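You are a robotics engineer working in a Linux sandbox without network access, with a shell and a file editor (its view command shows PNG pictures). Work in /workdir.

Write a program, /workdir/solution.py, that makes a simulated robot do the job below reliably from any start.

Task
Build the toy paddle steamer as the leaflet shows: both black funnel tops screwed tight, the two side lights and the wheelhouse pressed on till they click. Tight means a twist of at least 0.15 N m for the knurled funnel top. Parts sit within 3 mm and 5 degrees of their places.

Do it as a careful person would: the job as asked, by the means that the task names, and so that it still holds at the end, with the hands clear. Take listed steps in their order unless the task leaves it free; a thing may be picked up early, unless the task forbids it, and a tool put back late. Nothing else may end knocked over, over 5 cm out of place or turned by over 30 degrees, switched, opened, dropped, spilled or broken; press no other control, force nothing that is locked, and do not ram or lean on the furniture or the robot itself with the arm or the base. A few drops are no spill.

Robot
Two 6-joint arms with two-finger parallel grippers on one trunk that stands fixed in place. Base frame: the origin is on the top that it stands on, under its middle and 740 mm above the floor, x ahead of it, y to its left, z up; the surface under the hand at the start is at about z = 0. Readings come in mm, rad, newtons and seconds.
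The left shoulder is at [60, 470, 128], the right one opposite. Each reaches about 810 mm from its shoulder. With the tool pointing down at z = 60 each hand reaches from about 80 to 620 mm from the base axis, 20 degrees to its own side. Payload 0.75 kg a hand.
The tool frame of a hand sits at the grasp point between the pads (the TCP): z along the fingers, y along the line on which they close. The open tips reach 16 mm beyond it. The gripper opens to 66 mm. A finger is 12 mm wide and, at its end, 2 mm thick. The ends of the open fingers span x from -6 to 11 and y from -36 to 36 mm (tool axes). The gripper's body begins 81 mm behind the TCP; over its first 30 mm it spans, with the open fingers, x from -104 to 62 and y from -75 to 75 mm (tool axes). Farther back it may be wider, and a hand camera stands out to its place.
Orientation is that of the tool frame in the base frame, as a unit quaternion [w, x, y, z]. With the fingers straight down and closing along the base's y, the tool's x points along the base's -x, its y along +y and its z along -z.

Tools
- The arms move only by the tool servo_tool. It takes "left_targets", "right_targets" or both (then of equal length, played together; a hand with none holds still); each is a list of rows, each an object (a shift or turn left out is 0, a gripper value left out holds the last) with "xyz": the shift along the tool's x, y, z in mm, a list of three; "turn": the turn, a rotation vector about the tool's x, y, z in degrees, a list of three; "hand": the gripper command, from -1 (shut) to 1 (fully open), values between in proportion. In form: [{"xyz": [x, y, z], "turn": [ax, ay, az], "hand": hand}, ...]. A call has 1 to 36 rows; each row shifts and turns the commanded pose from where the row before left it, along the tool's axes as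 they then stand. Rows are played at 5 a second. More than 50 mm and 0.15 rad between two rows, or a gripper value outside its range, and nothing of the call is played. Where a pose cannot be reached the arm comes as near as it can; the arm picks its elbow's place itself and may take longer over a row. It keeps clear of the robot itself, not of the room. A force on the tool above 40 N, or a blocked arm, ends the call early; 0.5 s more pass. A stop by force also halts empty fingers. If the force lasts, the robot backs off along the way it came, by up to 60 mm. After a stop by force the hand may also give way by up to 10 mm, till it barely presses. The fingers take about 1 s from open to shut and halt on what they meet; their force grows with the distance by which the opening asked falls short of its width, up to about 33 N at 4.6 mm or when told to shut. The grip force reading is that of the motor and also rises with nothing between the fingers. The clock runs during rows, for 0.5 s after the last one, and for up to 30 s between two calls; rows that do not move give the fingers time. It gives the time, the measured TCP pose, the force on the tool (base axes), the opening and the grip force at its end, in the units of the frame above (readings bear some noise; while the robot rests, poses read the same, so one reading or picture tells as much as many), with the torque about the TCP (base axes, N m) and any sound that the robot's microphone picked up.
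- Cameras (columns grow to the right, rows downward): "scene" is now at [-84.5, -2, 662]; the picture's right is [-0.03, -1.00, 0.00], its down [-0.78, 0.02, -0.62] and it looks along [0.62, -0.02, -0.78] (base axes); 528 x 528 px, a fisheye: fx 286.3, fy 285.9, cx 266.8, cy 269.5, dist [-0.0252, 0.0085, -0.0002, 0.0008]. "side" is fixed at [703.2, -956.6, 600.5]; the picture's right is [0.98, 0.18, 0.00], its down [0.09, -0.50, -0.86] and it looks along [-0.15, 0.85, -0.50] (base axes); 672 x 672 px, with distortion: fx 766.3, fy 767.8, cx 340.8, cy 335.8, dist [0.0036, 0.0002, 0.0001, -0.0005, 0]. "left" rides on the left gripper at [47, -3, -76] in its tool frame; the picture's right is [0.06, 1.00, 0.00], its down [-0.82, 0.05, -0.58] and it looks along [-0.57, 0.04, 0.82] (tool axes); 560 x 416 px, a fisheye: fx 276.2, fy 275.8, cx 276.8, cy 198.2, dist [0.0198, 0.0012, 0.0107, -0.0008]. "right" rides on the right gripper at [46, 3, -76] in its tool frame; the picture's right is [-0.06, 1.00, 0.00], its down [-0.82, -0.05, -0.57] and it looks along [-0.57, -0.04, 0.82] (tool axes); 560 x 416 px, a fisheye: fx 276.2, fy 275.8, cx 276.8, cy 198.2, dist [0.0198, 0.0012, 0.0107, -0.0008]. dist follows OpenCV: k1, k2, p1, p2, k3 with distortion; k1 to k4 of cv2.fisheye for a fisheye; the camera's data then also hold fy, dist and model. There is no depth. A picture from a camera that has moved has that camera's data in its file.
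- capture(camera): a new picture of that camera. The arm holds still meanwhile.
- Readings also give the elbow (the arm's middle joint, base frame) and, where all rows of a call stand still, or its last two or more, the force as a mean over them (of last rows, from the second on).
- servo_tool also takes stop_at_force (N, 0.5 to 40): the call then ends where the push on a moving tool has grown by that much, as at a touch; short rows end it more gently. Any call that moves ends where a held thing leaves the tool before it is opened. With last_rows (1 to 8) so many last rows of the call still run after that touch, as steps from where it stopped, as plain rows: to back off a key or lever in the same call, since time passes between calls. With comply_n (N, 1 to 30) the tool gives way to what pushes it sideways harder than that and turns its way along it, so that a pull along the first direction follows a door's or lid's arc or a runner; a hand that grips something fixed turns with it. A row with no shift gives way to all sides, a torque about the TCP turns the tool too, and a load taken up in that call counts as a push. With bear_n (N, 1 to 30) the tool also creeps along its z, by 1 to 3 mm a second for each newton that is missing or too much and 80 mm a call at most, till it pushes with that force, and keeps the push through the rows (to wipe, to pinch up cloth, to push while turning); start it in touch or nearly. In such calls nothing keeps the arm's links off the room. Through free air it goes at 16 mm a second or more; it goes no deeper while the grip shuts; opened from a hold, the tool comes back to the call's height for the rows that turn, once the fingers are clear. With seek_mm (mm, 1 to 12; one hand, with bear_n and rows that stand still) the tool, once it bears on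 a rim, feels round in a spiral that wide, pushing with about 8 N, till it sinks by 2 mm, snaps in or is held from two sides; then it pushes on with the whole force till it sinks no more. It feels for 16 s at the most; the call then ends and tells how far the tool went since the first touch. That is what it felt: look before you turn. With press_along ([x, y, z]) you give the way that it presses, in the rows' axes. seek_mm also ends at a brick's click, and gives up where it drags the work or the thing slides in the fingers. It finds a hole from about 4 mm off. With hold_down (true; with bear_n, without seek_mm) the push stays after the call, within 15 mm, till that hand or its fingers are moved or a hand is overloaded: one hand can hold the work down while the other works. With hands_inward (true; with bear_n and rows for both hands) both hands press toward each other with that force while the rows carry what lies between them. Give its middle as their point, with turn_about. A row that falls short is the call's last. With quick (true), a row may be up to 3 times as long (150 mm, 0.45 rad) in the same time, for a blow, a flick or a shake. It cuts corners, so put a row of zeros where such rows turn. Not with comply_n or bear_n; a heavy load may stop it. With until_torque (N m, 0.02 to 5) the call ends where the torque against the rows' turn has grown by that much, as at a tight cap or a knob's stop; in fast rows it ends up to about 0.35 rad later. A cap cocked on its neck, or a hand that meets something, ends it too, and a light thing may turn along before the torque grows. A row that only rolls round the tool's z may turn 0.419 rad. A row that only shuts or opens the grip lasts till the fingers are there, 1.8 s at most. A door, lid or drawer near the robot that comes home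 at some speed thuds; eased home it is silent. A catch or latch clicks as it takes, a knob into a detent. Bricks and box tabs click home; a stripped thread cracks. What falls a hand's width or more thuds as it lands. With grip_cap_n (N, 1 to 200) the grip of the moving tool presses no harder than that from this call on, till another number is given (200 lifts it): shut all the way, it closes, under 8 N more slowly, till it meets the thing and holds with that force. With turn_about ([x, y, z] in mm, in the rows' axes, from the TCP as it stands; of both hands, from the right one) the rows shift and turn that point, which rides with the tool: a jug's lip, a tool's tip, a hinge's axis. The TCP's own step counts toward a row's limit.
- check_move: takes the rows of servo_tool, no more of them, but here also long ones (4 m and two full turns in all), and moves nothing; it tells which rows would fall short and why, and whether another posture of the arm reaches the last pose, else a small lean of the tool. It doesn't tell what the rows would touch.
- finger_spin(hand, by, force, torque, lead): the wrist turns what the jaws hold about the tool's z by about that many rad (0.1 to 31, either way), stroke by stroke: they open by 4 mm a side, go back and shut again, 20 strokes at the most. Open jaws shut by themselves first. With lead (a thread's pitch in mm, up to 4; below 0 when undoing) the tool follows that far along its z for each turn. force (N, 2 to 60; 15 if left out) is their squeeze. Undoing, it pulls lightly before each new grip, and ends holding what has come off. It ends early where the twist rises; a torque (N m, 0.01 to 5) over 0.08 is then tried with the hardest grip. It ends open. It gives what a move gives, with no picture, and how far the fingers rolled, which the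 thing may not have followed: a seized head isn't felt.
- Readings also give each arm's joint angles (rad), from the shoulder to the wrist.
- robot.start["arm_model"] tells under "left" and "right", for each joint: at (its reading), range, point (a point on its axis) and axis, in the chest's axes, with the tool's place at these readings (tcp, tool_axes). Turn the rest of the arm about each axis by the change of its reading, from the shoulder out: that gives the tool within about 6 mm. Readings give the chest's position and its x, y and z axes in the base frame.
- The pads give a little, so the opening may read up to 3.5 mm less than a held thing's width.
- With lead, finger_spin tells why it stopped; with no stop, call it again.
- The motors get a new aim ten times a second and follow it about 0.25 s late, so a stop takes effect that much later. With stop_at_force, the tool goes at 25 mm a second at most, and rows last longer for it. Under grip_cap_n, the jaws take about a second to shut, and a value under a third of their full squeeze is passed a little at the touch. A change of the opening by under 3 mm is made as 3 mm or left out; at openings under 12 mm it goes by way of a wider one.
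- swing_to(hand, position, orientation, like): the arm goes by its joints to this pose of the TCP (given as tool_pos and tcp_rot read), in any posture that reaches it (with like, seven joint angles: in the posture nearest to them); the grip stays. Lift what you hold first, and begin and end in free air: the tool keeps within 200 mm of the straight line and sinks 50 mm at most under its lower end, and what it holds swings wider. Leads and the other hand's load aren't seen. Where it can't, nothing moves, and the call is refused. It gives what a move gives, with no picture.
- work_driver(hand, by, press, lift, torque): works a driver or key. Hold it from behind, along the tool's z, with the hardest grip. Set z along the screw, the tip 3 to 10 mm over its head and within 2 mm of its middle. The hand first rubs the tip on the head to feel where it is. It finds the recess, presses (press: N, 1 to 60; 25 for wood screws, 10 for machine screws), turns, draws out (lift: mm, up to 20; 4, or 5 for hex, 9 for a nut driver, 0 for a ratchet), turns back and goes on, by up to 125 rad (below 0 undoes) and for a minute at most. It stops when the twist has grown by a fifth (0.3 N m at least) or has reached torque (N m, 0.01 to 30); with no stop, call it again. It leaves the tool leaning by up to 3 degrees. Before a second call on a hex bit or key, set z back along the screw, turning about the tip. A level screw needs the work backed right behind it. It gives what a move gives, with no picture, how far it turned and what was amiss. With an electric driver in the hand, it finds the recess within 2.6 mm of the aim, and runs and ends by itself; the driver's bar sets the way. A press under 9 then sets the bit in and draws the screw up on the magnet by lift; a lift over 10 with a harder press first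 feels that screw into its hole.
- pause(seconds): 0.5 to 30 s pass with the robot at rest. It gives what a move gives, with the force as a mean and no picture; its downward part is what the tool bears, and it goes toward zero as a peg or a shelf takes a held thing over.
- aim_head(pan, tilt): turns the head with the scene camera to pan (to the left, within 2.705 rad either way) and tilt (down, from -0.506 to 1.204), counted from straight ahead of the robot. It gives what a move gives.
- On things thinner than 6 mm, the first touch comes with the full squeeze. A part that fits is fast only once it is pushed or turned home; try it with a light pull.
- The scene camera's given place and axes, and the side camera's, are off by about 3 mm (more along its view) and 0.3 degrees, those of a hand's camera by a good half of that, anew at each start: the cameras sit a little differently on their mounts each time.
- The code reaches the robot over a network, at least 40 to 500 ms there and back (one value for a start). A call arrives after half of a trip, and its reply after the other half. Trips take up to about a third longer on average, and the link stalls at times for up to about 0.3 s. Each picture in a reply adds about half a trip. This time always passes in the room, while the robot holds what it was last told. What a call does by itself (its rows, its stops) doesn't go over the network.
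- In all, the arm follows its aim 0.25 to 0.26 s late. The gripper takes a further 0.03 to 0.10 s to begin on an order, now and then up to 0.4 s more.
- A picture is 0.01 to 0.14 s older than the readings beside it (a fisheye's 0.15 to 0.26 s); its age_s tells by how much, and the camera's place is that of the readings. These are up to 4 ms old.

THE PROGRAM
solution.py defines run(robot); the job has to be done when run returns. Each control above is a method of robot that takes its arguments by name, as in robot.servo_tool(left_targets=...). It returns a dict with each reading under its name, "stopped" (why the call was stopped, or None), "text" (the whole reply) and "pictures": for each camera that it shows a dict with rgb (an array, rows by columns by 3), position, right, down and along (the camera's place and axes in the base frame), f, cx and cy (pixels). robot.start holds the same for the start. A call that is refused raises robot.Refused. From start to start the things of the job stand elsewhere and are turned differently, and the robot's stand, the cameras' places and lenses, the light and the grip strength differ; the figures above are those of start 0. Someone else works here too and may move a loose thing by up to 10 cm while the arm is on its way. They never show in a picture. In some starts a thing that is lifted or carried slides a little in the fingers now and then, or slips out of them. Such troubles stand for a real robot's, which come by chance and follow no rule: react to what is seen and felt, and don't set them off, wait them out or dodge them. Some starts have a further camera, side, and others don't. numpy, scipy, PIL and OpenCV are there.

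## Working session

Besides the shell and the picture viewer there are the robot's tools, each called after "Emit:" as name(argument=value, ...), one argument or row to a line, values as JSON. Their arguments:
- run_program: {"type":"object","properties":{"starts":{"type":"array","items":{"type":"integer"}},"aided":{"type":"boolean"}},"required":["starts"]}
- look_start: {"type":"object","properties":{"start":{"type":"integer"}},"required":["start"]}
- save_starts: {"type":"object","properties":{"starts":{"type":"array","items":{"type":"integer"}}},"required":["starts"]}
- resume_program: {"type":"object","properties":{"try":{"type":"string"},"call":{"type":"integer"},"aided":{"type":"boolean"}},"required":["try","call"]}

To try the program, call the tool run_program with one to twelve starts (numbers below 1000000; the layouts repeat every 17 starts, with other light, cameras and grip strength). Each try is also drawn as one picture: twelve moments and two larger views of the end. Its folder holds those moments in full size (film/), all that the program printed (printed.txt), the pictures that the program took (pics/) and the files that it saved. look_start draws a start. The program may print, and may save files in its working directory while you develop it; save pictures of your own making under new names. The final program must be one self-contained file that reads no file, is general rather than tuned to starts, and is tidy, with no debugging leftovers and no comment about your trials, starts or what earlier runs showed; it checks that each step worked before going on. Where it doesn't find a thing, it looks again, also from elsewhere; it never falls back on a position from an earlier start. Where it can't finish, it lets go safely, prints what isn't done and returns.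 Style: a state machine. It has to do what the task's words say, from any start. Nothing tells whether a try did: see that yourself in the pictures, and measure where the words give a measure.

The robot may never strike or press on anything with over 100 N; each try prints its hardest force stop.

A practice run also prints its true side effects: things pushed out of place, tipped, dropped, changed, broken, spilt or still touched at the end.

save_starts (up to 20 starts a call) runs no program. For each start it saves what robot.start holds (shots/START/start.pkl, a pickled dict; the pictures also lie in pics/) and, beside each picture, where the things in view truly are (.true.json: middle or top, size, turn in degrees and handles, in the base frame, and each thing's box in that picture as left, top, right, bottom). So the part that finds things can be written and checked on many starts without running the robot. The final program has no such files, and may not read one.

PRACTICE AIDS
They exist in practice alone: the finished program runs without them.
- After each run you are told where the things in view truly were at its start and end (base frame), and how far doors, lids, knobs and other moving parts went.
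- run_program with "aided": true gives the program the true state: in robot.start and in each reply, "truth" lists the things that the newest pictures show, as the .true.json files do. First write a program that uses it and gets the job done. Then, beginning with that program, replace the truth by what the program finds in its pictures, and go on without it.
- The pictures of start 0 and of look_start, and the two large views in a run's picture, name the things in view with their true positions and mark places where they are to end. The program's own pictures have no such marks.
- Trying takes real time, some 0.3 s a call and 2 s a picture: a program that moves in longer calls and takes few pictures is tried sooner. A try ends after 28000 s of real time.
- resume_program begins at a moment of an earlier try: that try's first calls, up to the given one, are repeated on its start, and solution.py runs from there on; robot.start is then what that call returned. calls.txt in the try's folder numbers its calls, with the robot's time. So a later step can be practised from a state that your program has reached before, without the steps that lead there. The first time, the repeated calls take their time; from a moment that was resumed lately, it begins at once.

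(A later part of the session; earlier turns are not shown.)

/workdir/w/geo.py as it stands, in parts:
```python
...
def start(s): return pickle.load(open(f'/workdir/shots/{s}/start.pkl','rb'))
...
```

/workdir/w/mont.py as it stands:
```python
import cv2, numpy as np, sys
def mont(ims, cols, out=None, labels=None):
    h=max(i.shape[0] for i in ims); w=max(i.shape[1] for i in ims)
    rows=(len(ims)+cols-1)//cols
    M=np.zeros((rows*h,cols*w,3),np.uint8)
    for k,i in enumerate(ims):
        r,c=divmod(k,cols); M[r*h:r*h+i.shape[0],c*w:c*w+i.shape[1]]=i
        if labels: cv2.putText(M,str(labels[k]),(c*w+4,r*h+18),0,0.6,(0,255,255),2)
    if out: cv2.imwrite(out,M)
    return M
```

View /workdir/w/scene_a.png

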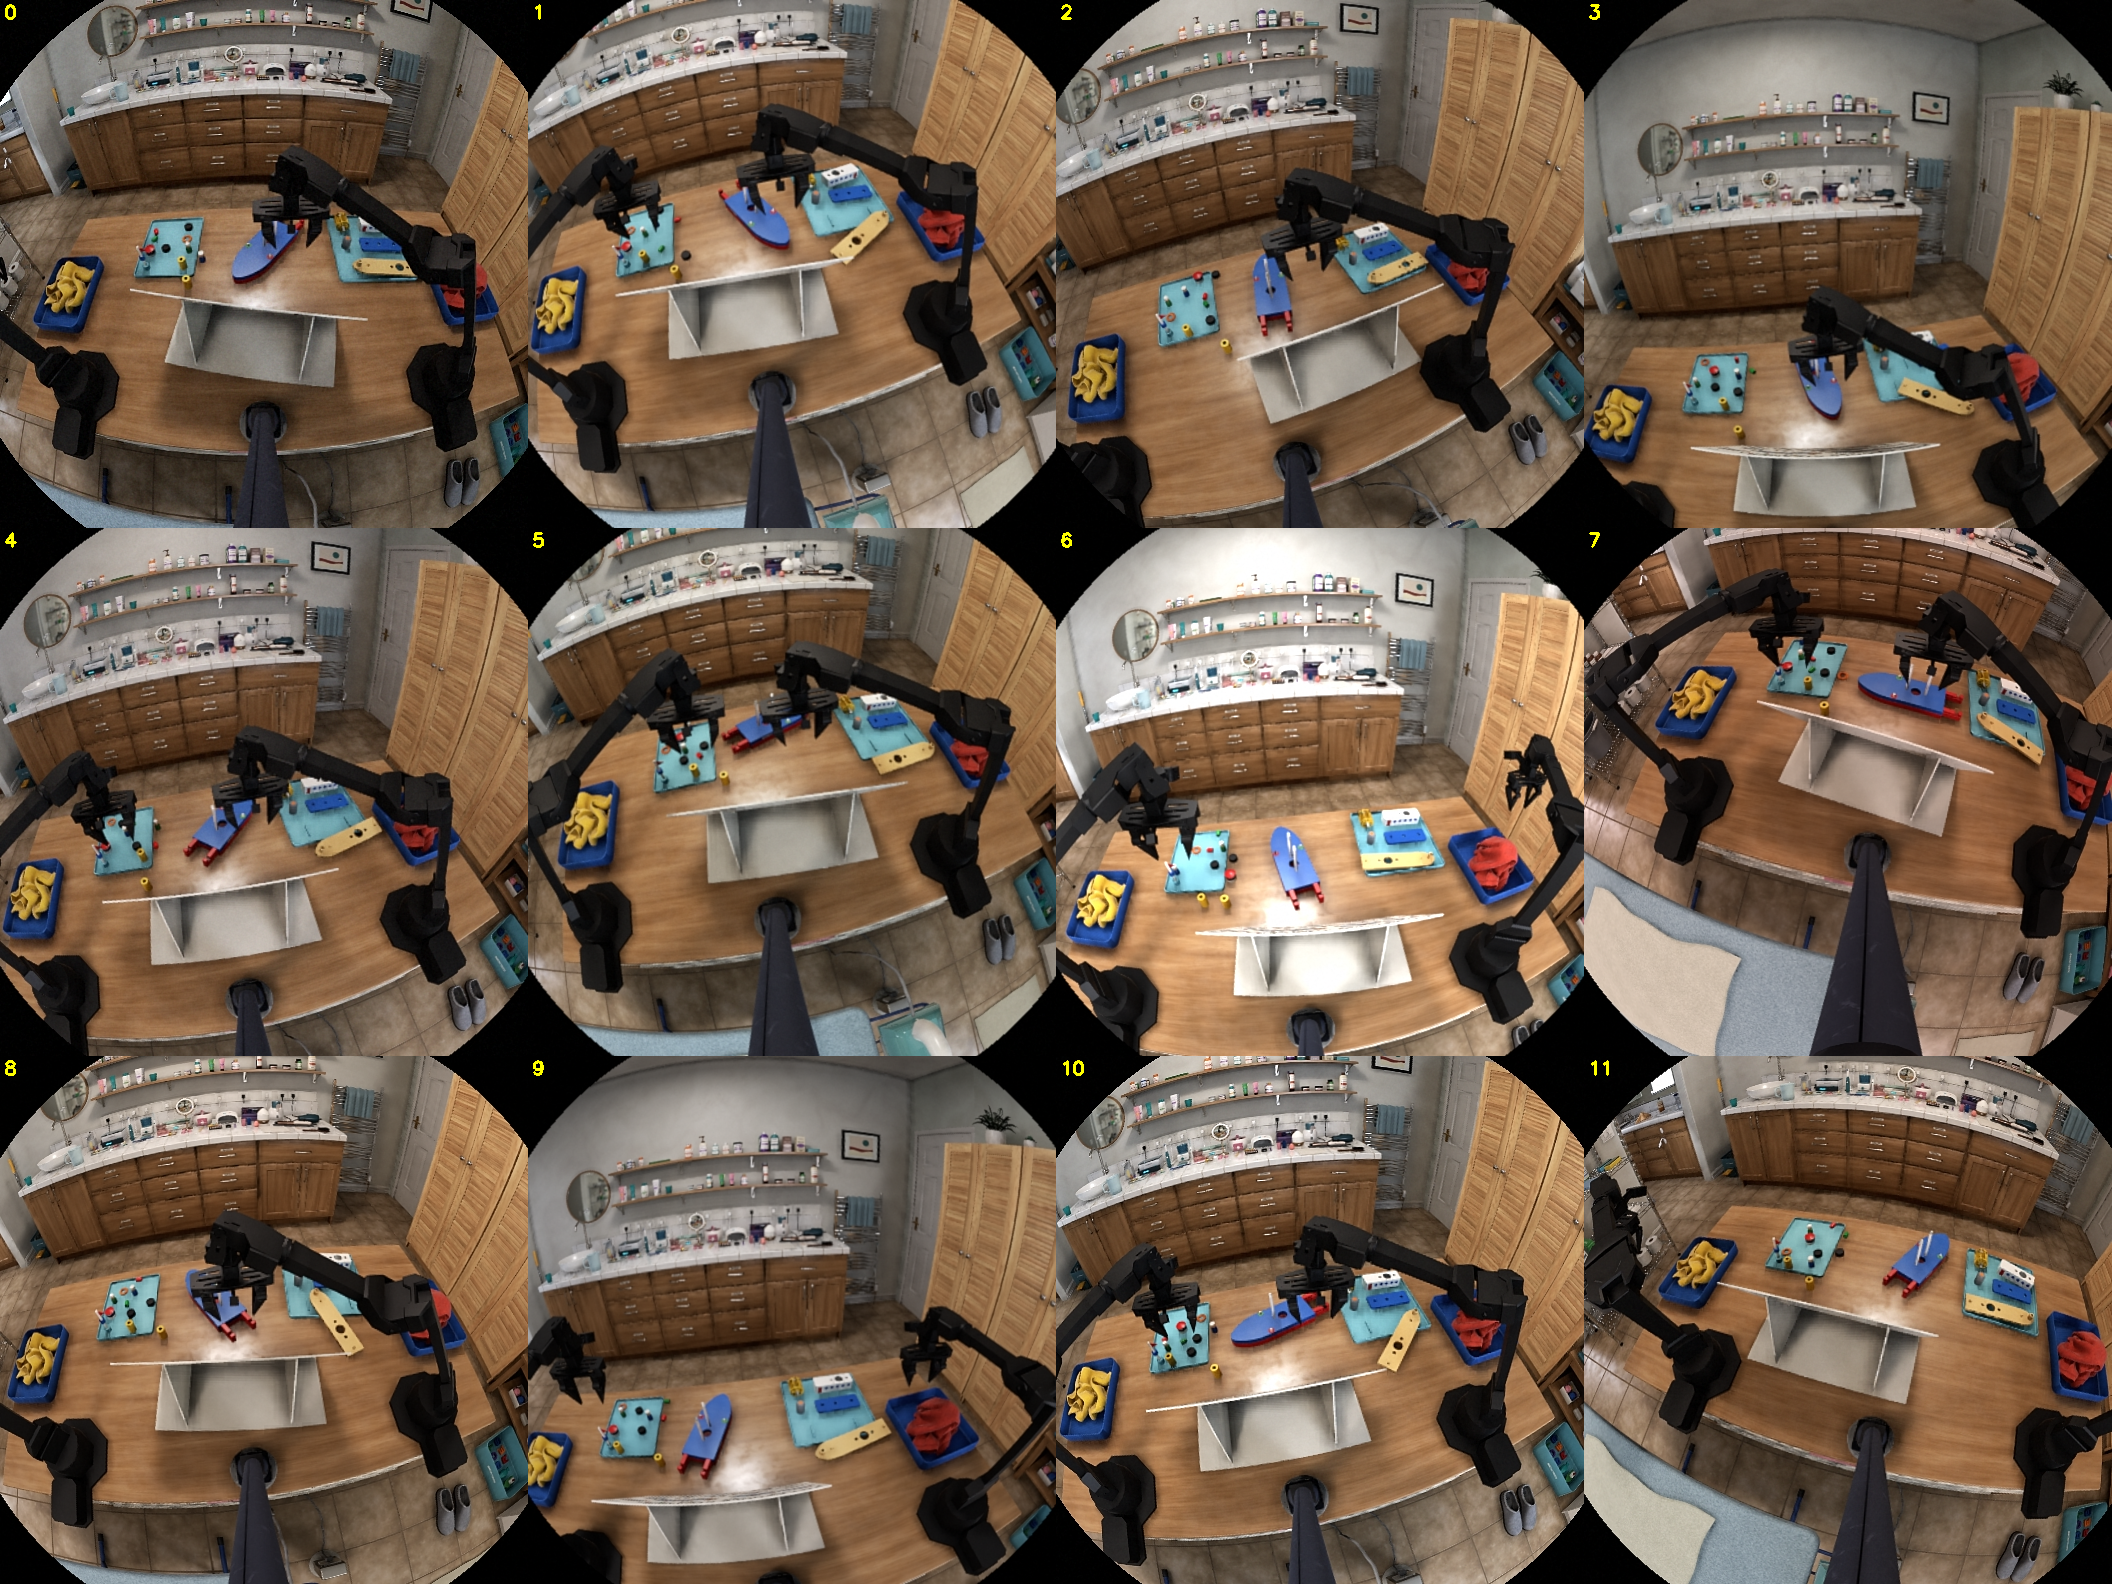

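```bash
cd /workdir/w; cat > kin0.py <<'E'
import numpy as np
from scipy.spatial.transform import Rotation as Rot
from geo import start
s=start(0)
for h in ('left','right'):
    m=s['arm_model'][h]; P=np.array(m['point']); 
    print(h,[round(np.linalg.norm(P[i+1]-P[i]),1) for i in range(6)], np.linalg.norm(P[6]-m['tcp']))
    def fk(q):
        R=np.eye(3);t=np.zeros(3);pts=[];axs=[]
        for a,p,d in zip(np.array(m['axis']),P,np.array(q)-m['at']):
            pts.append(R@p+t);axs.append(R@a)
            r=Rot.from_rotvec(a*d).as_matrix(); t=t+R@(p-r@p); R=R@r
        return R@m['tcp']+t, R@np.array(m['tool_axes']).T, np.array(pts),np.array(axs)
    np.set_printoptions(precision=3,suppress=True)
    for x in fk(np.zeros(7)): print(x)
E
python3 kin0.py
cat > ../solution.py <<'E'
import numpy as np, pickle
from scipy.spatial.transform import Rotation as Rot
def q2R(q): return Rot.from_quat([q[1],q[2],q[3],q[0]]).as_matrix()
def rz(a): return Rot.from_euler('z',a,degrees=True).as_matrix()
def ry(a): return Rot.from_euler('y',a,degrees=True).as_matrix()
DOWN=np.diag([-1.,1,-1])
def run(robot):
    log=[]
    last=[robot.start]
    def call(name,**k):
        r=getattr(robot,name)(**k); log.append((name,k,r))
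        if 'right_tool_pos' in r: last[0]=r
        return r
    def pose(h): return np.array(last[0][h+'_tool_pos']),q2R(last[0][h+'_tcp_rot'])
    cmd={h:pose(h) for h in ('left','right')}
    def go(h,p,R,step=40):
        p0,R0=cmd[h]; p=np.array(p,float)
        rv=Rot.from_matrix(R0.T@R).as_rotvec()
        n=int(max(1,np.ceil(np.linalg.norm(p-p0)/step),np.ceil(np.linalg.norm(rv)/0.14)))
        rows=[];Rc=R0
        for i in range(n):
            rows.append({'xyz':(Rc.T@(p-p0)/n).tolist(),'turn':np.degrees(rv/n).tolist()}); Rc=Rc@Rot.from_rotvec(rv/n).as_matrix()
        r=call('servo_tool',**{h+'_targets':rows}); cmd[h]=(p,R)
        pm,Rm=pose(h)
        print('t',r['t'],'err',np.round(pm-p,1),np.round(np.degrees(Rot.from_matrix(Rm@R.T).as_rotvec()),2),r['stopped'],list(r['pictures']),r[h+'_joint angles'])
        return r
    r=go('right',(345,-66,300),DOWN); print(r['text']); print([k for k in r])
    for i in range(2): go('right',(345,-66,300),DOWN)
    go('right',(345,-200,330),DOWN)
    go('right',(345,-200,330),rz(90)@DOWN)
    Rl=rz(11)@ry(15)@rz(180)@DOWN
    go('right',(345,-200,330),rz(191)@DOWN)
    for p in [(262,-130,230),(280,-40,230),(300,50,230),(335,40,160),(318,-45,160),(300,-135,160),(335,-140,100),(352,-50,100),(368,35,100)]:
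        go('right',p,Rl)
        r=call('capture',camera='right')
    print(r['text'])
    go('right',(360,-50,250),Rl)
    pickle.dump(log,open('log.pkl','wb'))
E
```

```text
left [np.float64(48.0), np.float64(0.0), np.float64(305.9), np.float64(199.9), np.float64(100.1), np.float64(104.7)] 95.03452004403451
[119.467 469.906 799.791]
[[ 1.     0.001 -0.001]
 [-0.001  1.    -0.   ]
 [ 0.001  0.     1.   ]]
[[ 60.    470.    -48.   ]
 [ 60.    470.      0.   ]
 [ 60.    470.      0.   ]
 [119.615 470.025 300.06 ]
 [119.609 470.006 499.96 ]
 [119.602 470.013 600.02 ]
 [119.545 469.988 704.756]]
[[ 0.  0. -1.]
 [-0.  1.  0.]
 [ 0.  0.  0.]
 [-0.  1.  0.]
 [ 0. -0. -1.]
 [-0.  1.  0.]
 [ 0.  0. -1.]]
right [np.float64(48.0), np.float64(0.0), np.float64(305.8), np.float64(200.1), np.float64(100.0), np.float64(104.8)] 94.92412759672855
[ 119.352 -469.984  799.798]
[[ 1.    -0.001 -0.001]
 [ 0.001  1.    -0.   ]
 [ 0.001  0.     1.   ]]
[[  60.    -470.     -48.   ]
 [  60.    -470.       0.   ]
 [  60.    -470.       0.   ]
 [ 119.494 -469.986  299.998]
 [ 119.523 -470.014  500.086]
 [ 119.466 -469.975  600.046]
 [ 119.444 -470.001  704.874]]
[[ 0.  0.  1.]
 [ 0.  1.  0.]
 [ 0.  0.  0.]
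 [ 0.  1.  0.]
 [-0.  0.  1.]
 [ 0.  1. -0.]
 [-0.  0.  1.]]
```

Emit:
run_program(
  starts=[0],
)

```text
start 0: the program ran to its end; ended at 27 s after 25 calls; force stops 0; side effects: none; picture: runs/002_start0/film.png
truly, at the start (base frame, mm): steamer hull middle [524.0, -23.0, 68.0], turned 143.0 degrees; toy boiler middle [532.0, -278.0, 25.0], turned 90.0 degrees; paddle wheel middle [627.0, -280.0, 27.0], turned 90.0 degrees; steamer deck middle [432.0, -399.0, 27.0], turned 85.0 degrees; steamer cabin middle [626.0, -412.0, 21.0], turned 90.0 degrees; cabin roof middle [531.0, -401.0, 21.0], turned 90.0 degrees; steamer funnel middle [458.0, 233.0, 24.0], turned 90.0 degrees; steamer funnel middle [389.0, 209.0, 20.0], turned 140.0 degrees; life ring middle [576.0, 241.0, 9.0], turned 177.0 degrees; flag mast middle [458.0, 357.0, 54.0], turned 90.0 degrees; toy captain middle [486.0, 177.0, 19.0], turned -132.0 degrees; toy sailor middle [524.0, 225.0, 23.0], turned -68.0 degrees; knurled funnel top middle [631.0, 244.0, 12.0], turned 57.0 degrees; knurled funnel top middle [534.0, 306.0, 12.0], turned -166.0 degrees; red side light middle [615.0, 361.0, 12.0], turned 22.0 degrees; green side light middle [581.0, 357.0, 12.0], turned 153.0 degrees
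truly, at the end (base frame, mm): steamer hull middle [524.0, -23.0, 68.0], turned 143.0 degrees; toy boiler middle [532.0, -278.0, 25.0], turned 90.0 degrees; paddle wheel middle [627.0, -280.0, 27.0], turned 90.0 degrees; steamer deck middle [432.0, -399.0, 27.0], turned 85.0 degrees; steamer cabin middle [626.0, -412.0, 21.0], turned 90.0 degrees; cabin roof middle [531.0, -401.0, 21.0], turned 90.0 degrees; steamer funnel middle [458.0, 233.0, 24.0], turned 90.0 degrees; steamer funnel middle [389.0, 209.0, 20.0], turned 140.0 degrees; life ring middle [576.0, 241.0, 9.0], turned 177.0 degrees; flag mast middle [458.0, 357.0, 54.0], turned 90.0 degrees; toy captain middle [486.0, 177.0, 19.0], turned -132.0 degrees; toy sailor middle [524.0, 225.0, 23.0], turned -68.0 degrees; knurled funnel top middle [631.0, 244.0, 12.0], turned 57.0 degrees; knurled funnel top middle [534.0, 306.0, 12.0], turned -166.0 degrees; red side light middle [615.0, 361.0, 12.0], turned 22.0 degrees; green side light middle [581.0, 357.0, 12.0], turned 153.0 degrees
0, 0.248, 0.002, 2.157, 0.955]
right_elbow: [200.0, -271.9, 314.0]
right hand out of reach, approached as far as the arm can: row 2 (row 2: joint 5 at its end (1 is at the shoulder); short by 18.0 mm and 0.0 rad)
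right joints allow a turn about the tool's z of: [2.094, -4.014]
chest position: [-0.1, -0.0, 128.3]
chest axes: [[1.0, 0.0, 0.0], [0.0, 1.0, 0.0], [0.0, 0.0, 1.0]]
head pan, tilt: [-0.026, 0.901]
['stopped', 'text', 't', 'left_tool_pos', 'left_tcp_rot', 'left_ft_force', 'left_torque', 'left_width', 'left_finger_force', 'left_joint angles', 'left_elbow', 'right_tool_pos', 'right_tcp_rot', 'right_ft_force', 'right_torque', 'right_width', 'right_finger_force', 'right_joint angles', 'right_elbow', 'right hand out of reach, approached as far as the arm can', "right joints allow a turn about the tool's z of", 'chest position', 'chest axes', 'head pan, tilt', 'pictures']
t 2.1 err [ -0.5  -0.9 -16.2] [ 0.69 -0.34  0.11] None [] [0.955, 0.723, 0.0, 0.248, 0.002, 2.157, 0.955]
t 3.1 err [ -0.5  -0.9 -16.2] [ 0.69 -0.34  0.11] None [] [0.956, 0.723, 0.0, 0.246, 0.002, 2.157, 0.955]
t 4.7 err [  1.4   1.9 -19.2] [-0.34  0.34 -0.34] None [] [0.759, 0.183, 0.0, 1.054, 0.002, 1.915, 0.763]
t 7.8 err [ -0.2   0.5 -20.3] [ 0.    0.49 -0.32] None [] [0.757, 0.171, 0.0, 1.075, 0.003, 1.902, -0.806]
t 11.1 err [  0.2   0.4 -19.9] [-0.02  0.23 -0.22] None [] [0.757, 0.169, 0.0, 1.073, 0.002, 1.901, -2.573]
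t 12.6 err [  1.8  -3.  -11.9] [ 0.5  -0.76  0.17] None [] [0.939, 0.232, 0.0, 1.319, 0.175, 1.765, -2.379]
t 14.2 err [  0.7  -4.2 -17.9] [-0.05 -0.23 -0.11] None [] [1.016, 0.609, 0.0, 0.744, 0.202, 1.962, -2.257]
t 15.4 err [-13.  -64.3 -19.8] [ 0.65 -0.52 -0.32] None [] [1.033, 0.867, 0.0, 0.265, 0.232, 2.157, -2.182]
t 16.9 err [-16.8 -65.4 -26.8] [-1.06  0.6  -0.1 ] None [] [0.974, 0.789, 0.0, 0.689, 0.19, 1.866, -2.32]
t 18.5 err [-16.4 -64.8 -22.7] [-0.44  0.44  0.05] None [] [0.902, 0.422, 0.0, 1.307, 0.169, 1.621, -2.442]
t 20.0 err [-14.8 -64.1 -21.7] [-0.08  0.23  0.  ] None [] [0.792, 0.161, 0.0, 1.695, 0.15, 1.51, -2.567]
t 21.4 err [-17.1 -63.7 -10.9] [ 0.68 -0.38  0.03] None [] [0.728, 0.267, 0.0, 1.714, 0.14, 1.375, -2.651]
t 23.1 err [-15.2 -70.2 -15.7] [ 0.2  -0.09  0.09] None [] [0.833, 0.506, 0.0, 1.349, 0.155, 1.494, -2.531]
t 24.7 err [-14.  -71.3 -15.1] [-0.05 -0.11  0.  ] None [] [0.911, 0.831, 0.0, 0.766, 0.171, 1.74, -2.412]
taken
t 26.7 err [-16.1 -63.  -26.5] [-0.95  0.84 -0.01] None [] [0.833, 0.548, 0.0, 0.813, 0.171, 2.007, -2.445]
```

```bash
cd /workdir; ls -R runs | head -50; cat runs/002_start0/printed.txt | head -30; cat runs/002_start0/calls.txt | cut -c1-200 | head -8; cd w; python3 -c "
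from mont import *
import glob
fs=sorted(glob.glob('../runs/002_start0/pics/*right.png')); print(fs)
ims=[cv2.rotate(cv2.imread(f),cv2.ROTATE_180) for f in fs[-9:]]
mont(ims,3,'t.png',range(9))
"
```

```text
runs:
002_start0

runs/002_start0:
calls.txt
film
film.png
log.pkl
pics
printed.txt
solution.py

runs/002_start0/film:
00_0s.png
01_0s.png
02_8s.png
03_8s.png
04_13s.png
05_13s.png
06_18s.png
07_18s.png
08_25s.png
09_25s.png
10_27s.png
11_27s.png

runs/002_start0/pics:
000_left.json
000_left.png
000_right.json
000_right.png
000_scene.json
000_scene.png
000_side.json
000_side.png
009_right.json
009_right.png
012_right.json
012_right.png
014_right.json
014_right.png
016_right.json
016_right.png
019_right.json
019_right.png
021_right.json
021_right.png
023_right.json
023_right.png
025_right.json
t 1.2 err [ -0.6  -1.1 -16.2] [ 0.69 -0.34  0.11] None [] [0.955, 0.723, 0.0, 0.248, 0.002, 2.157, 0.955]
t: 1.2
left_tool_pos: [268.5, 767.2, 213.0]
left_tcp_rot: [-0.01, -0.002, 1.0, -0.01]
left_ft_force: [-1.8, -1.7, -1.1]
left_torque: [0.06, -0.11, -0.05]
left_width: 66.0
left_finger_force: 0.1
left_joint angles: [-0.956, 0.031, 0.0, 1.585, -0.005, 1.553, -0.953]
left_elbow: [100.1, 526.2, 426.1]
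right_tool_pos: [344.4, -67.1, 283.8]
right_tcp_rot: [0.003, -0.001, 1.0, 0.006]
right_ft_force: [-3.9, -4.3, -4.8]
right_torque: [0.95, -0.59, 0.12]
right_width: 66.0
right_finger_force: 0.1
right_joint angles: [0.955, 0.723, 0.0, 0.248, 0.002, 2.157, 0.955]
right_elbow: [200.0, -271.9, 314.0]
right hand out of reach, approached as far as the arm can: row 2 (row 2: joint 5 at its end (1 is at the shoulder); short by 18.0 mm and 0.0 rad)
right joints allow a turn about the tool's z of: [2.094, -4.014]
chest position: [-0.1, -0.0, 128.3]
chest axes: [[1.0, 0.0, 0.0], [0.0, 1.0, 0.0], [0.0, 0.0, 1.0]]
head pan, tilt: [-0.026, 0.901]
['stopped', 'text', 't', 'left_tool_pos', 'left_tcp_rot', 'left_ft_force', 'left_torque', 'left_width', 'left_finger_force', 'left_joint angles', 'left_elbow', 'right_tool_pos', 'right_tcp_rot', 'right_ft_force', 'right_torque', 'right_width', 'right_finger_force', 'right_joint angles', 'right_elbow', 'right hand out of reach, approached as far as the arm can', "right joints allow a turn about the tool's z of", 'chest position', 'chest axes', 'head pan, tilt', 'pictures']
t 2.1 err [ -0.5  -0.9 -16.2] [ 0.69 -0.34  0.11] None [] [0.955, 0.723, 0.0, 0.248, 0.002, 2.157, 0.955]
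t 3.1 err [ -0.5  -0.9 -16.2] [ 0.69 -0.34  0.11] None [] [0.956, 0.723, 0.0, 0.246, 0.002, 2.157, 0.955]
t 4.7 err [  1.4   1.9 -19.2] [-0.34  0.34 -0.34] None [] [0.759, 0.183, 0.0, 1.054, 0.002, 1.915, 0.763]
t 7.8 err [ -0.2   0.5 -20.3] [ 0.    0.49 -0.32] None [] [0.757, 0.171, 0.0, 1.075, 0.003, 1.902, -0.806]
t 11.1 err [  0.2   0.4 -19.9] [-0.02  0.23 -0.22] None [] [0.757, 0.169, 0.0, 1.073, 0.002, 1.901, -2.573]
t 12.6 err [  1.8  -3.  -11.9] [ 0.5  -0.76  0.17] None [] [0.939, 0.232, 0.0, 1.319, 0.175, 1.765, -2.379]
1 1.2 s servo_tool
2 2.1 s servo_tool
3 3.1 s servo_tool
4 4.7 s servo_tool
5 7.8 s servo_tool
6 11.1 s servo_tool
7 12.6 s servo_tool
8 12.8 s capture
['../runs/002_start0/pics/000_right.png', '../runs/002_start0/pics/009_right.png', '../runs/002_start0/pics/012_right.png', '../runs/002_start0/pics/014_right.png', '../runs/002_start0/pics/016_right.png', '../runs/002_start0/pics/019_right.png', '../runs/002_start0/pics/021_right.png', '../runs/002_start0/pics/023_right.png', '../runs/002_start0/pics/025_right.png', '../runs/002_start0/pics/028_right.png']
```

View /workdir/w/t.png

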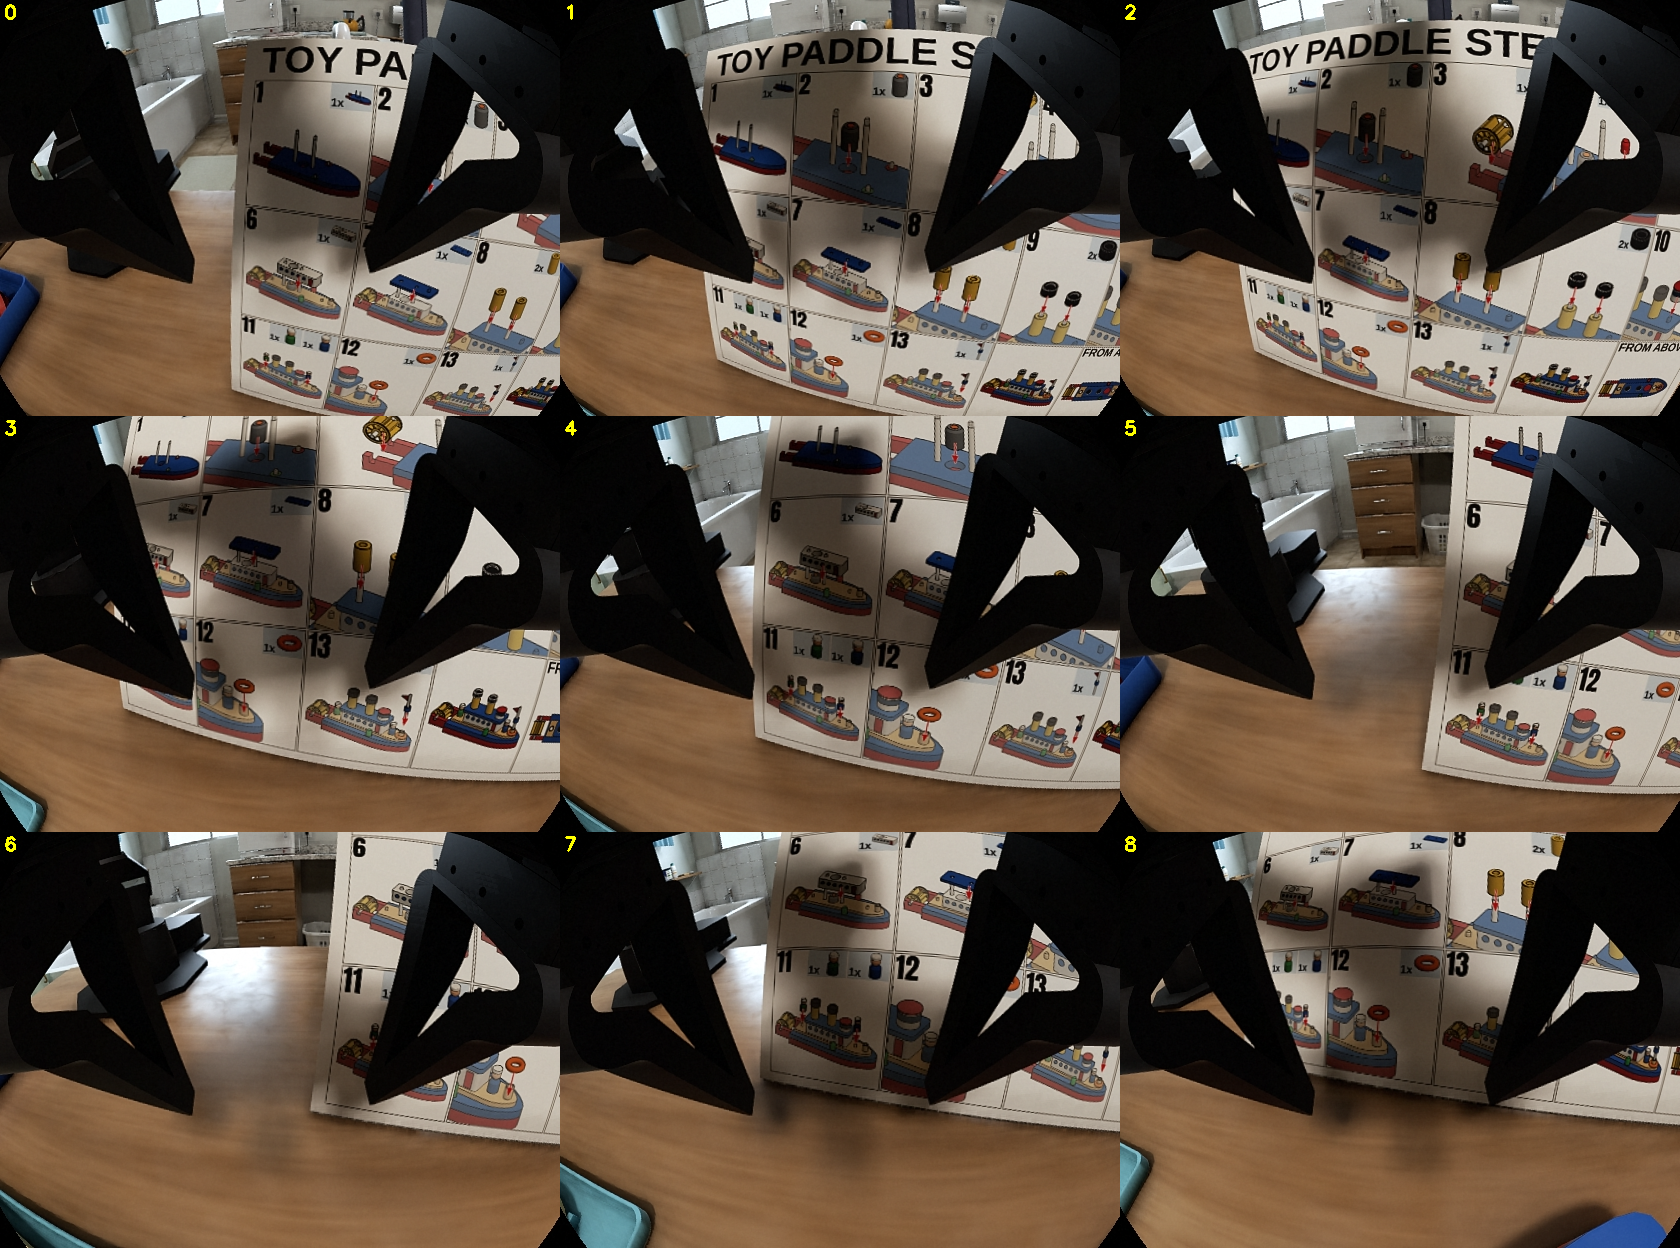

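```bash
cd /workdir/w; cat > exlib.py <<'E'
import numpy as np, pickle, time
from scipy.spatial.transform import Rotation as Rot
np.set_printoptions(precision=2,suppress=True,linewidth=200)
def q2R(q): return Rot.from_quat([q[1],q[2],q[3],q[0]]).as_matrix()
def rx(a): c,s=np.cos(a),np.sin(a); return np.array([[1,0,0],[0,c,-s],[0,s,c]])
def ry(a): c,s=np.cos(a),np.sin(a); return np.array([[c,0,s],[0,1,0],[-s,0,c]])
def rz(a): c,s=np.cos(a),np.sin(a); return np.array([[c,-s,0],[s,c,0],[0,0,1]])
D=np.radians
DOWN=np.diag([-1.,1,-1])
SH={'left':np.array([60,470,128.]),'right':np.array([60,-470,128.])}
LO=np.array([-3.05,-1.81,0.035,-3.05,-1.83,-3.05])+.05;HI=np.array([3.05,1.22,3.1,3.05,2.199,3.05])-.05
def fk(h,a):
    R=rz(a[0])@ry(a[1]);p=SH[h]+R@[59.5,0,300];R=R@ry(a[2]);p=p+R@[0,0,300]
    R=R@rz(a[3])@ry(a[4])@rz(a[5]);return p+R[:,2]*199.8,R
def ik(h,p,R):
    w=p-R[:,2]*199.8-SH[h];a1=np.arctan2(w[1],w[0]);r=np.hypot(w[0],w[1]);d=np.linalg.norm(w)
    L1=np.hypot(59.5,300);b=np.arctan2(59.5,300);c=(d*d-L1*L1-9e4)/(600*L1)
    if abs(c)>1: return None
    e=np.arccos(c);a2=np.arctan2(r,w[2])-np.arctan2(300*np.sin(e),L1+300*np.cos(e))-b;a3=e+b
    M=(rz(a1)@ry(a2+a3)).T@R
    return np.array([a1,a2,a3,np.arctan2(M[1,2],M[0,2]),np.arccos(M[2,2]),np.arctan2(M[2,1],-M[2,0])])
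def ok(a): return a is not None and (a>LO).all() and (a<HI).all()
def tool(az,tilt=0,roll=0): return rz(D(az))@ry(-D(tilt))@DOWN@rz(D(roll))
def azim(h,p): return np.degrees(np.arctan2(p[1]-SH[h][1],p[0]-SH[h][0]))
class Ex:
    def __init__(s,robot):
        s.robot=robot;s.log=[('start',{},robot.start,{})];s.last=robot.start
        s.cmd={h:s.pose(h) for h in SH}
    def call(s,name,**k):
        r=getattr(s.robot,name)(**k);s.log.append((name,k,r,dict(s.cmd)))
        if 'right_tool_pos' in r: s.last=r
        if r.get('stopped') or 'out of reach' in r['text']: print('!!',name,r.get('stopped'),[l for l in r['text'].split('\n') if 'reach' in l])
        return r
    def pose(s,h): return np.array(s.last[h+'_tool_pos']),q2R(s.last[h+'_tcp_rot'])
    def play(s,h,poses,hand=None,**k):
        rows=[];p0,R0=s.cmd[h]
        for p,R in poses:
            rows.append({'xyz':(R0.T@(p-p0)).tolist(),'turn':np.degrees(Rot.from_matrix(R0.T@R).as_rotvec()).tolist()});p0,R0=p,R
            if hand is not None: rows[-1]['hand']=hand
        s.cmd[h]=(p0,R0)
        for i in range(0,len(rows),36): r=s.call('servo_tool',**{h+'_targets':rows[i:i+36]},**k)
        return r
    def goj(s,h,p,R,**k):
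        a0=ik(h,*s.cmd[h]);a1=ik(h,np.array(p,float),R)
        if not ok(a1): print('unreachable',h,p,a1);return None
        for n in range(1,100):
            P=[fk(h,a0+(a1-a0)*i/n) for i in range(n+1)]
            if all(np.linalg.norm(x[0]-y[0])<45 and Rot.from_matrix(x[1].T@y[1]).magnitude()<.14 for x,y in zip(P,P[1:])): break
        return s.play(h,P[1:],**k)
    def gol(s,h,p,R=None,step=40,**k):
        p0,R0=s.cmd[h];p=np.array(p,float);R=R0 if R is None else R
        rv=Rot.from_matrix(R0.T@R).as_rotvec()
        n=int(max(1,np.ceil(np.linalg.norm(p-p0)/step),np.ceil(np.linalg.norm(rv)/0.14)))
        if not ok(ik(h,p,R)): print('unreachable',h,p);return None
        return s.play(h,[(p0+(p-p0)*i/n,R0@Rot.from_rotvec(rv*i/n).as_matrix()) for i in range(1,n+1)],**k)
    def cap(s,c): return s.call('capture',camera=c)
    def save(s): pickle.dump(s.log,open('log.pkl','wb'))
E
cat > e2.py <<'E'
def run(robot):
    e=Ex(robot);t0=time.time()
    e.goj('right',(345,-250,260),tool(30));
    e.goj('left',(345,350,280),tool(-20))
    Rl=rz(D(11))@ry(D(15))@rz(np.pi)@DOWN
    e.goj('left',(345,300,280),Rl)
    for p in [(315,170,205),(300,100,205),(288,30,205),(315,30,150),(328,100,150),(342,170,150),(372,170,95),(358,100,95)]:
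        if e.gol('left',p,Rl): e.cap('left')
    e.gol('left',(370,200,250),Rl)
    e.goj('left',(400,350,250),tool(-20))
    print('time',time.time()-t0)
    # small steps per joint
    h='right';e.goj(h,(430,-150,150),tool(40,10));a0=ik(h,*e.cmd[h])
    for j in range(6):
        for d in list(range(0,9))+list(range(7,-9,-1))+list(range(-7,1)):
            a=a0.copy();a[j]+=d*0.003
            e.play(h,[fk(h,a)])
    print('time',time.time()-t0)
    e.save()
E
cat exlib.py e2.py > ../solution.py
```

```text
(no output)
```

Emit:
run_program(
  starts=[0],
)

```text
start 0: the program ran to its end; ended at 209 s after 220 calls; force stops 0; side effects: none; picture: runs/003_start0/film.png
truly, at the start (base frame, mm): steamer hull middle [524.0, -23.0, 68.0], turned 143.0 degrees; toy boiler middle [532.0, -278.0, 25.0], turned 90.0 degrees; paddle wheel middle [627.0, -280.0, 27.0], turned 90.0 degrees; steamer deck middle [432.0, -399.0, 27.0], turned 85.0 degrees; steamer cabin middle [626.0, -412.0, 21.0], turned 90.0 degrees; cabin roof middle [531.0, -401.0, 21.0], turned 90.0 degrees; steamer funnel middle [458.0, 233.0, 24.0], turned 90.0 degrees; steamer funnel middle [389.0, 209.0, 20.0], turned 140.0 degrees; life ring middle [576.0, 241.0, 9.0], turned 177.0 degrees; flag mast middle [458.0, 357.0, 54.0], turned 90.0 degrees; toy captain middle [486.0, 177.0, 19.0], turned -132.0 degrees; toy sailor middle [524.0, 225.0, 23.0], turned -68.0 degrees; knurled funnel top middle [631.0, 244.0, 12.0], turned 57.0 degrees; knurled funnel top middle [534.0, 306.0, 12.0], turned -166.0 degrees; red side light middle [615.0, 361.0, 12.0], turned 22.0 degrees; green side light middle [581.0, 357.0, 12.0], turned 153.0 degrees
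truly, at the end (base frame, mm): steamer hull middle [524.0, -23.0, 68.0], turned 143.0 degrees; toy boiler middle [532.0, -278.0, 25.0], turned 90.0 degrees; paddle wheel middle [627.0, -280.0, 27.0], turned 90.0 degrees; steamer deck middle [432.0, -399.0, 27.0], turned 85.0 degrees; steamer cabin middle [626.0, -412.0, 21.0], turned 90.0 degrees; cabin roof middle [531.0, -401.0, 21.0], turned 90.0 degrees; steamer funnel middle [458.0, 233.0, 24.0], turned 90.0 degrees; steamer funnel middle [389.0, 209.0, 20.0], turned 140.0 degrees; life ring middle [576.0, 241.0, 9.0], turned 177.0 degrees; flag mast middle [458.0, 357.0, 54.0], turned 90.0 degrees; toy captain middle [486.0, 177.0, 19.0], turned -132.0 degrees; toy sailor middle [524.0, 225.0, 23.0], turned -68.0 degrees; knurled funnel top middle [631.0, 244.0, 12.0], turned 57.0 degrees; knurled funnel top middle [534.0, 306.0, 12.0], turned -166.0 degrees; red side light middle [615.0, 361.0, 12.0], turned 22.0 degrees; green side light middle [581.0, 357.0, 12.0], turned 153.0 degrees
time 57.72094130516052
time 410.5124273300171
```

```bash
cd /workdir; ls runs; cd w; python3 -c "
from mont import *
import glob
d=sorted(glob.glob('../runs/*'))[-1]
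fs=sorted(glob.glob(d+'/pics/*left.png'))
ims=[cv2.resize(cv2.rotate(cv2.imread(f),cv2.ROTATE_180)[20:400,110:450],None,fx=1.5,fy=1.5,interpolation=cv2.INTER_CUBIC) for f in fs[1:]]
ims=[(255*(i/255.)**0.6).astype('uint8') for i in ims]
mont(ims,4,'t.png',range(9))
"
```

```text
002_start0
003_start0
```

View /workdir/w/t.png

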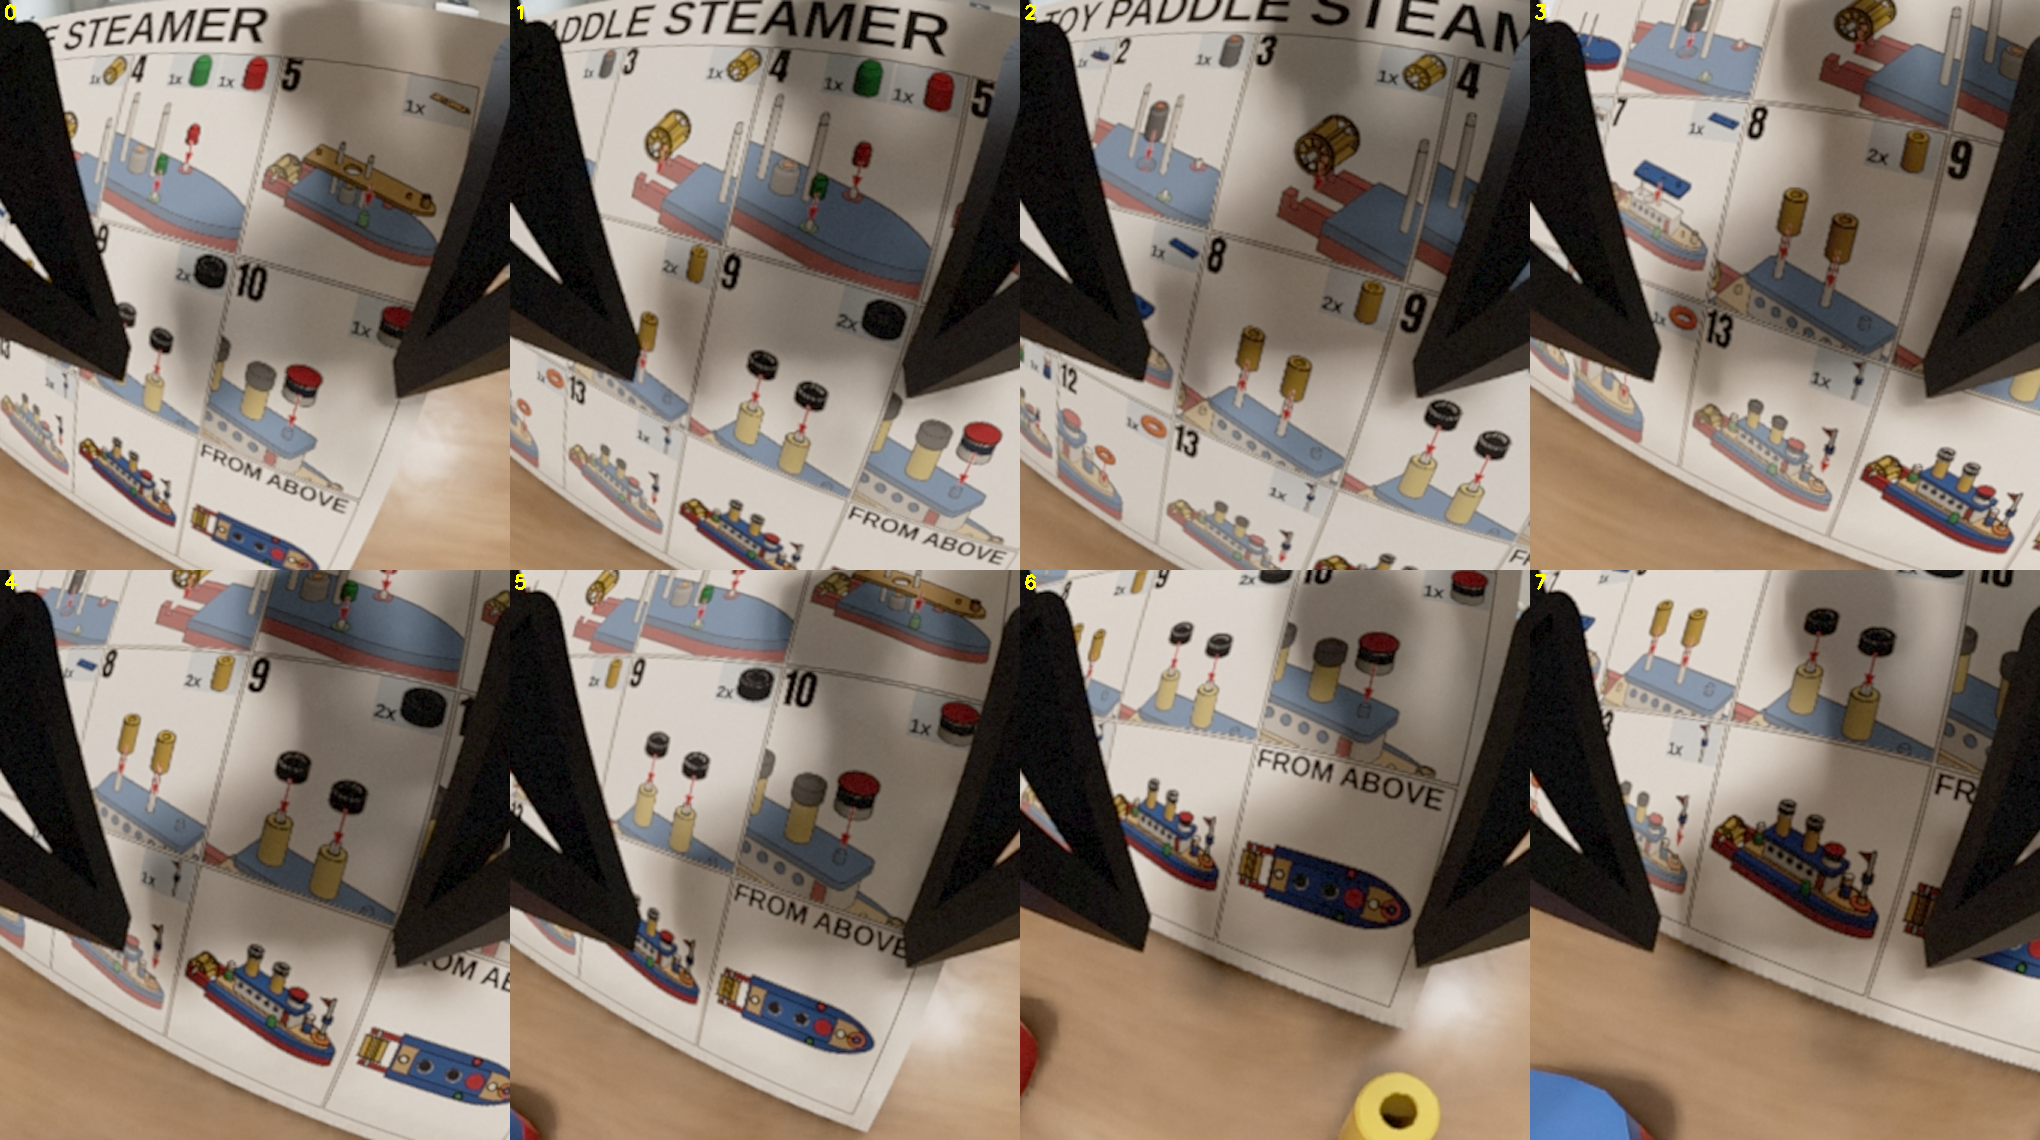

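```bash
cd /workdir/w; cat > plot.py <<'E'
import numpy as np, cv2
def plot(series,w=500,h=300,title=''):
    im=np.full((h,w,3),255,np.uint8)
    X=np.concatenate([np.asarray(s[0],float) for s in series]);Y=np.concatenate([np.asarray(s[1],float) for s in series])
    x0,x1,y0,y1=X.min(),X.max()+1e-9,Y.min(),Y.max()+1e-9
    cols=[(200,0,0),(0,140,0),(0,0,220),(0,150,200),(150,0,150),(100,100,0),(0,0,0)]
    for k,s in enumerate(series):
        P=np.c_[30+(np.array(s[0])-x0)/(x1-x0)*(w-40),h-20-(np.array(s[1])-y0)/(y1-y0)*(h-40)].astype(np.int32)
        if len(s)<3: cv2.polylines(im,[P],False,cols[k%7],1,cv2.LINE_AA)
        for p in P: cv2.circle(im,tuple(int(v) for v in p),2,cols[k%7],-1)
    cv2.putText(im,f'{title} x[{x0:.3g},{x1:.3g}] y[{y0:.3g},{y1:.3g}]',(5,14),0,0.45,(0,0,0),1,cv2.LINE_AA)
    return im
E
python3 - <<'E'
from exlib import *
from plot import *; from mont import *
L=pickle.load(open('../runs/003_start0/log.pkl','rb'))
S=L[-198:];h='right';ims=[]
def jac(a):
    p,R=fk(h,a);J=np.zeros((6,6))
    for j in range(6):
        b=a.copy();b[j]+=1e-6;p2,R2=fk(h,b);J[:3,j]=(p2-p)/1e-3;J[3:,j]=Rot.from_matrix(R2@R.T).as_rotvec()/1e-6
    return J
print([round(l[2]['t'],2) for l in S[:6]])
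for j in range(6):
    s=S[33*j:33*j+33]
    c=np.array([ik(h,*l[3][h]) for l in s]);m=np.array([np.array(l[2]['right_joint angles'])[[0,1,3,4,5,6]] for l in s])
    m2=np.array([ik(h,np.array(l[2]['right_tool_pos']),q2R(l[2]['right_tcp_rot'])) for l in s])
    T=np.array([jac(a).T@np.r_[l[2]['right_ft_force'],l[2]['right_torque']] for a,l in zip(m,s)])
    ims.append(plot([((c[:,j]-c[0,j])*1e3,(m[:,j]-c[0,j])*1e3),((c[:,j]-c[0,j])*1e3,(m2[:,j]-c[0,j])*1e3)],title=f'j{j} meas vs cmd'))
    ims.append(plot([((c[:,j]-m[:,j])*1e3,T[:,j])],title='tau vs err'))
mont(ims,4,'t.png')
print(c[0],m[0],m2[0])
E
```

```text
[29.5, 30.5, 31.4, 32.3, 33.2, 34.1]
[ 0.71  0.35  1.37 -0.    1.25  0.02] [0.71 0.34 1.38 0.   1.25 0.02] [0.71 0.34 1.38 0.   1.25 0.02]
```

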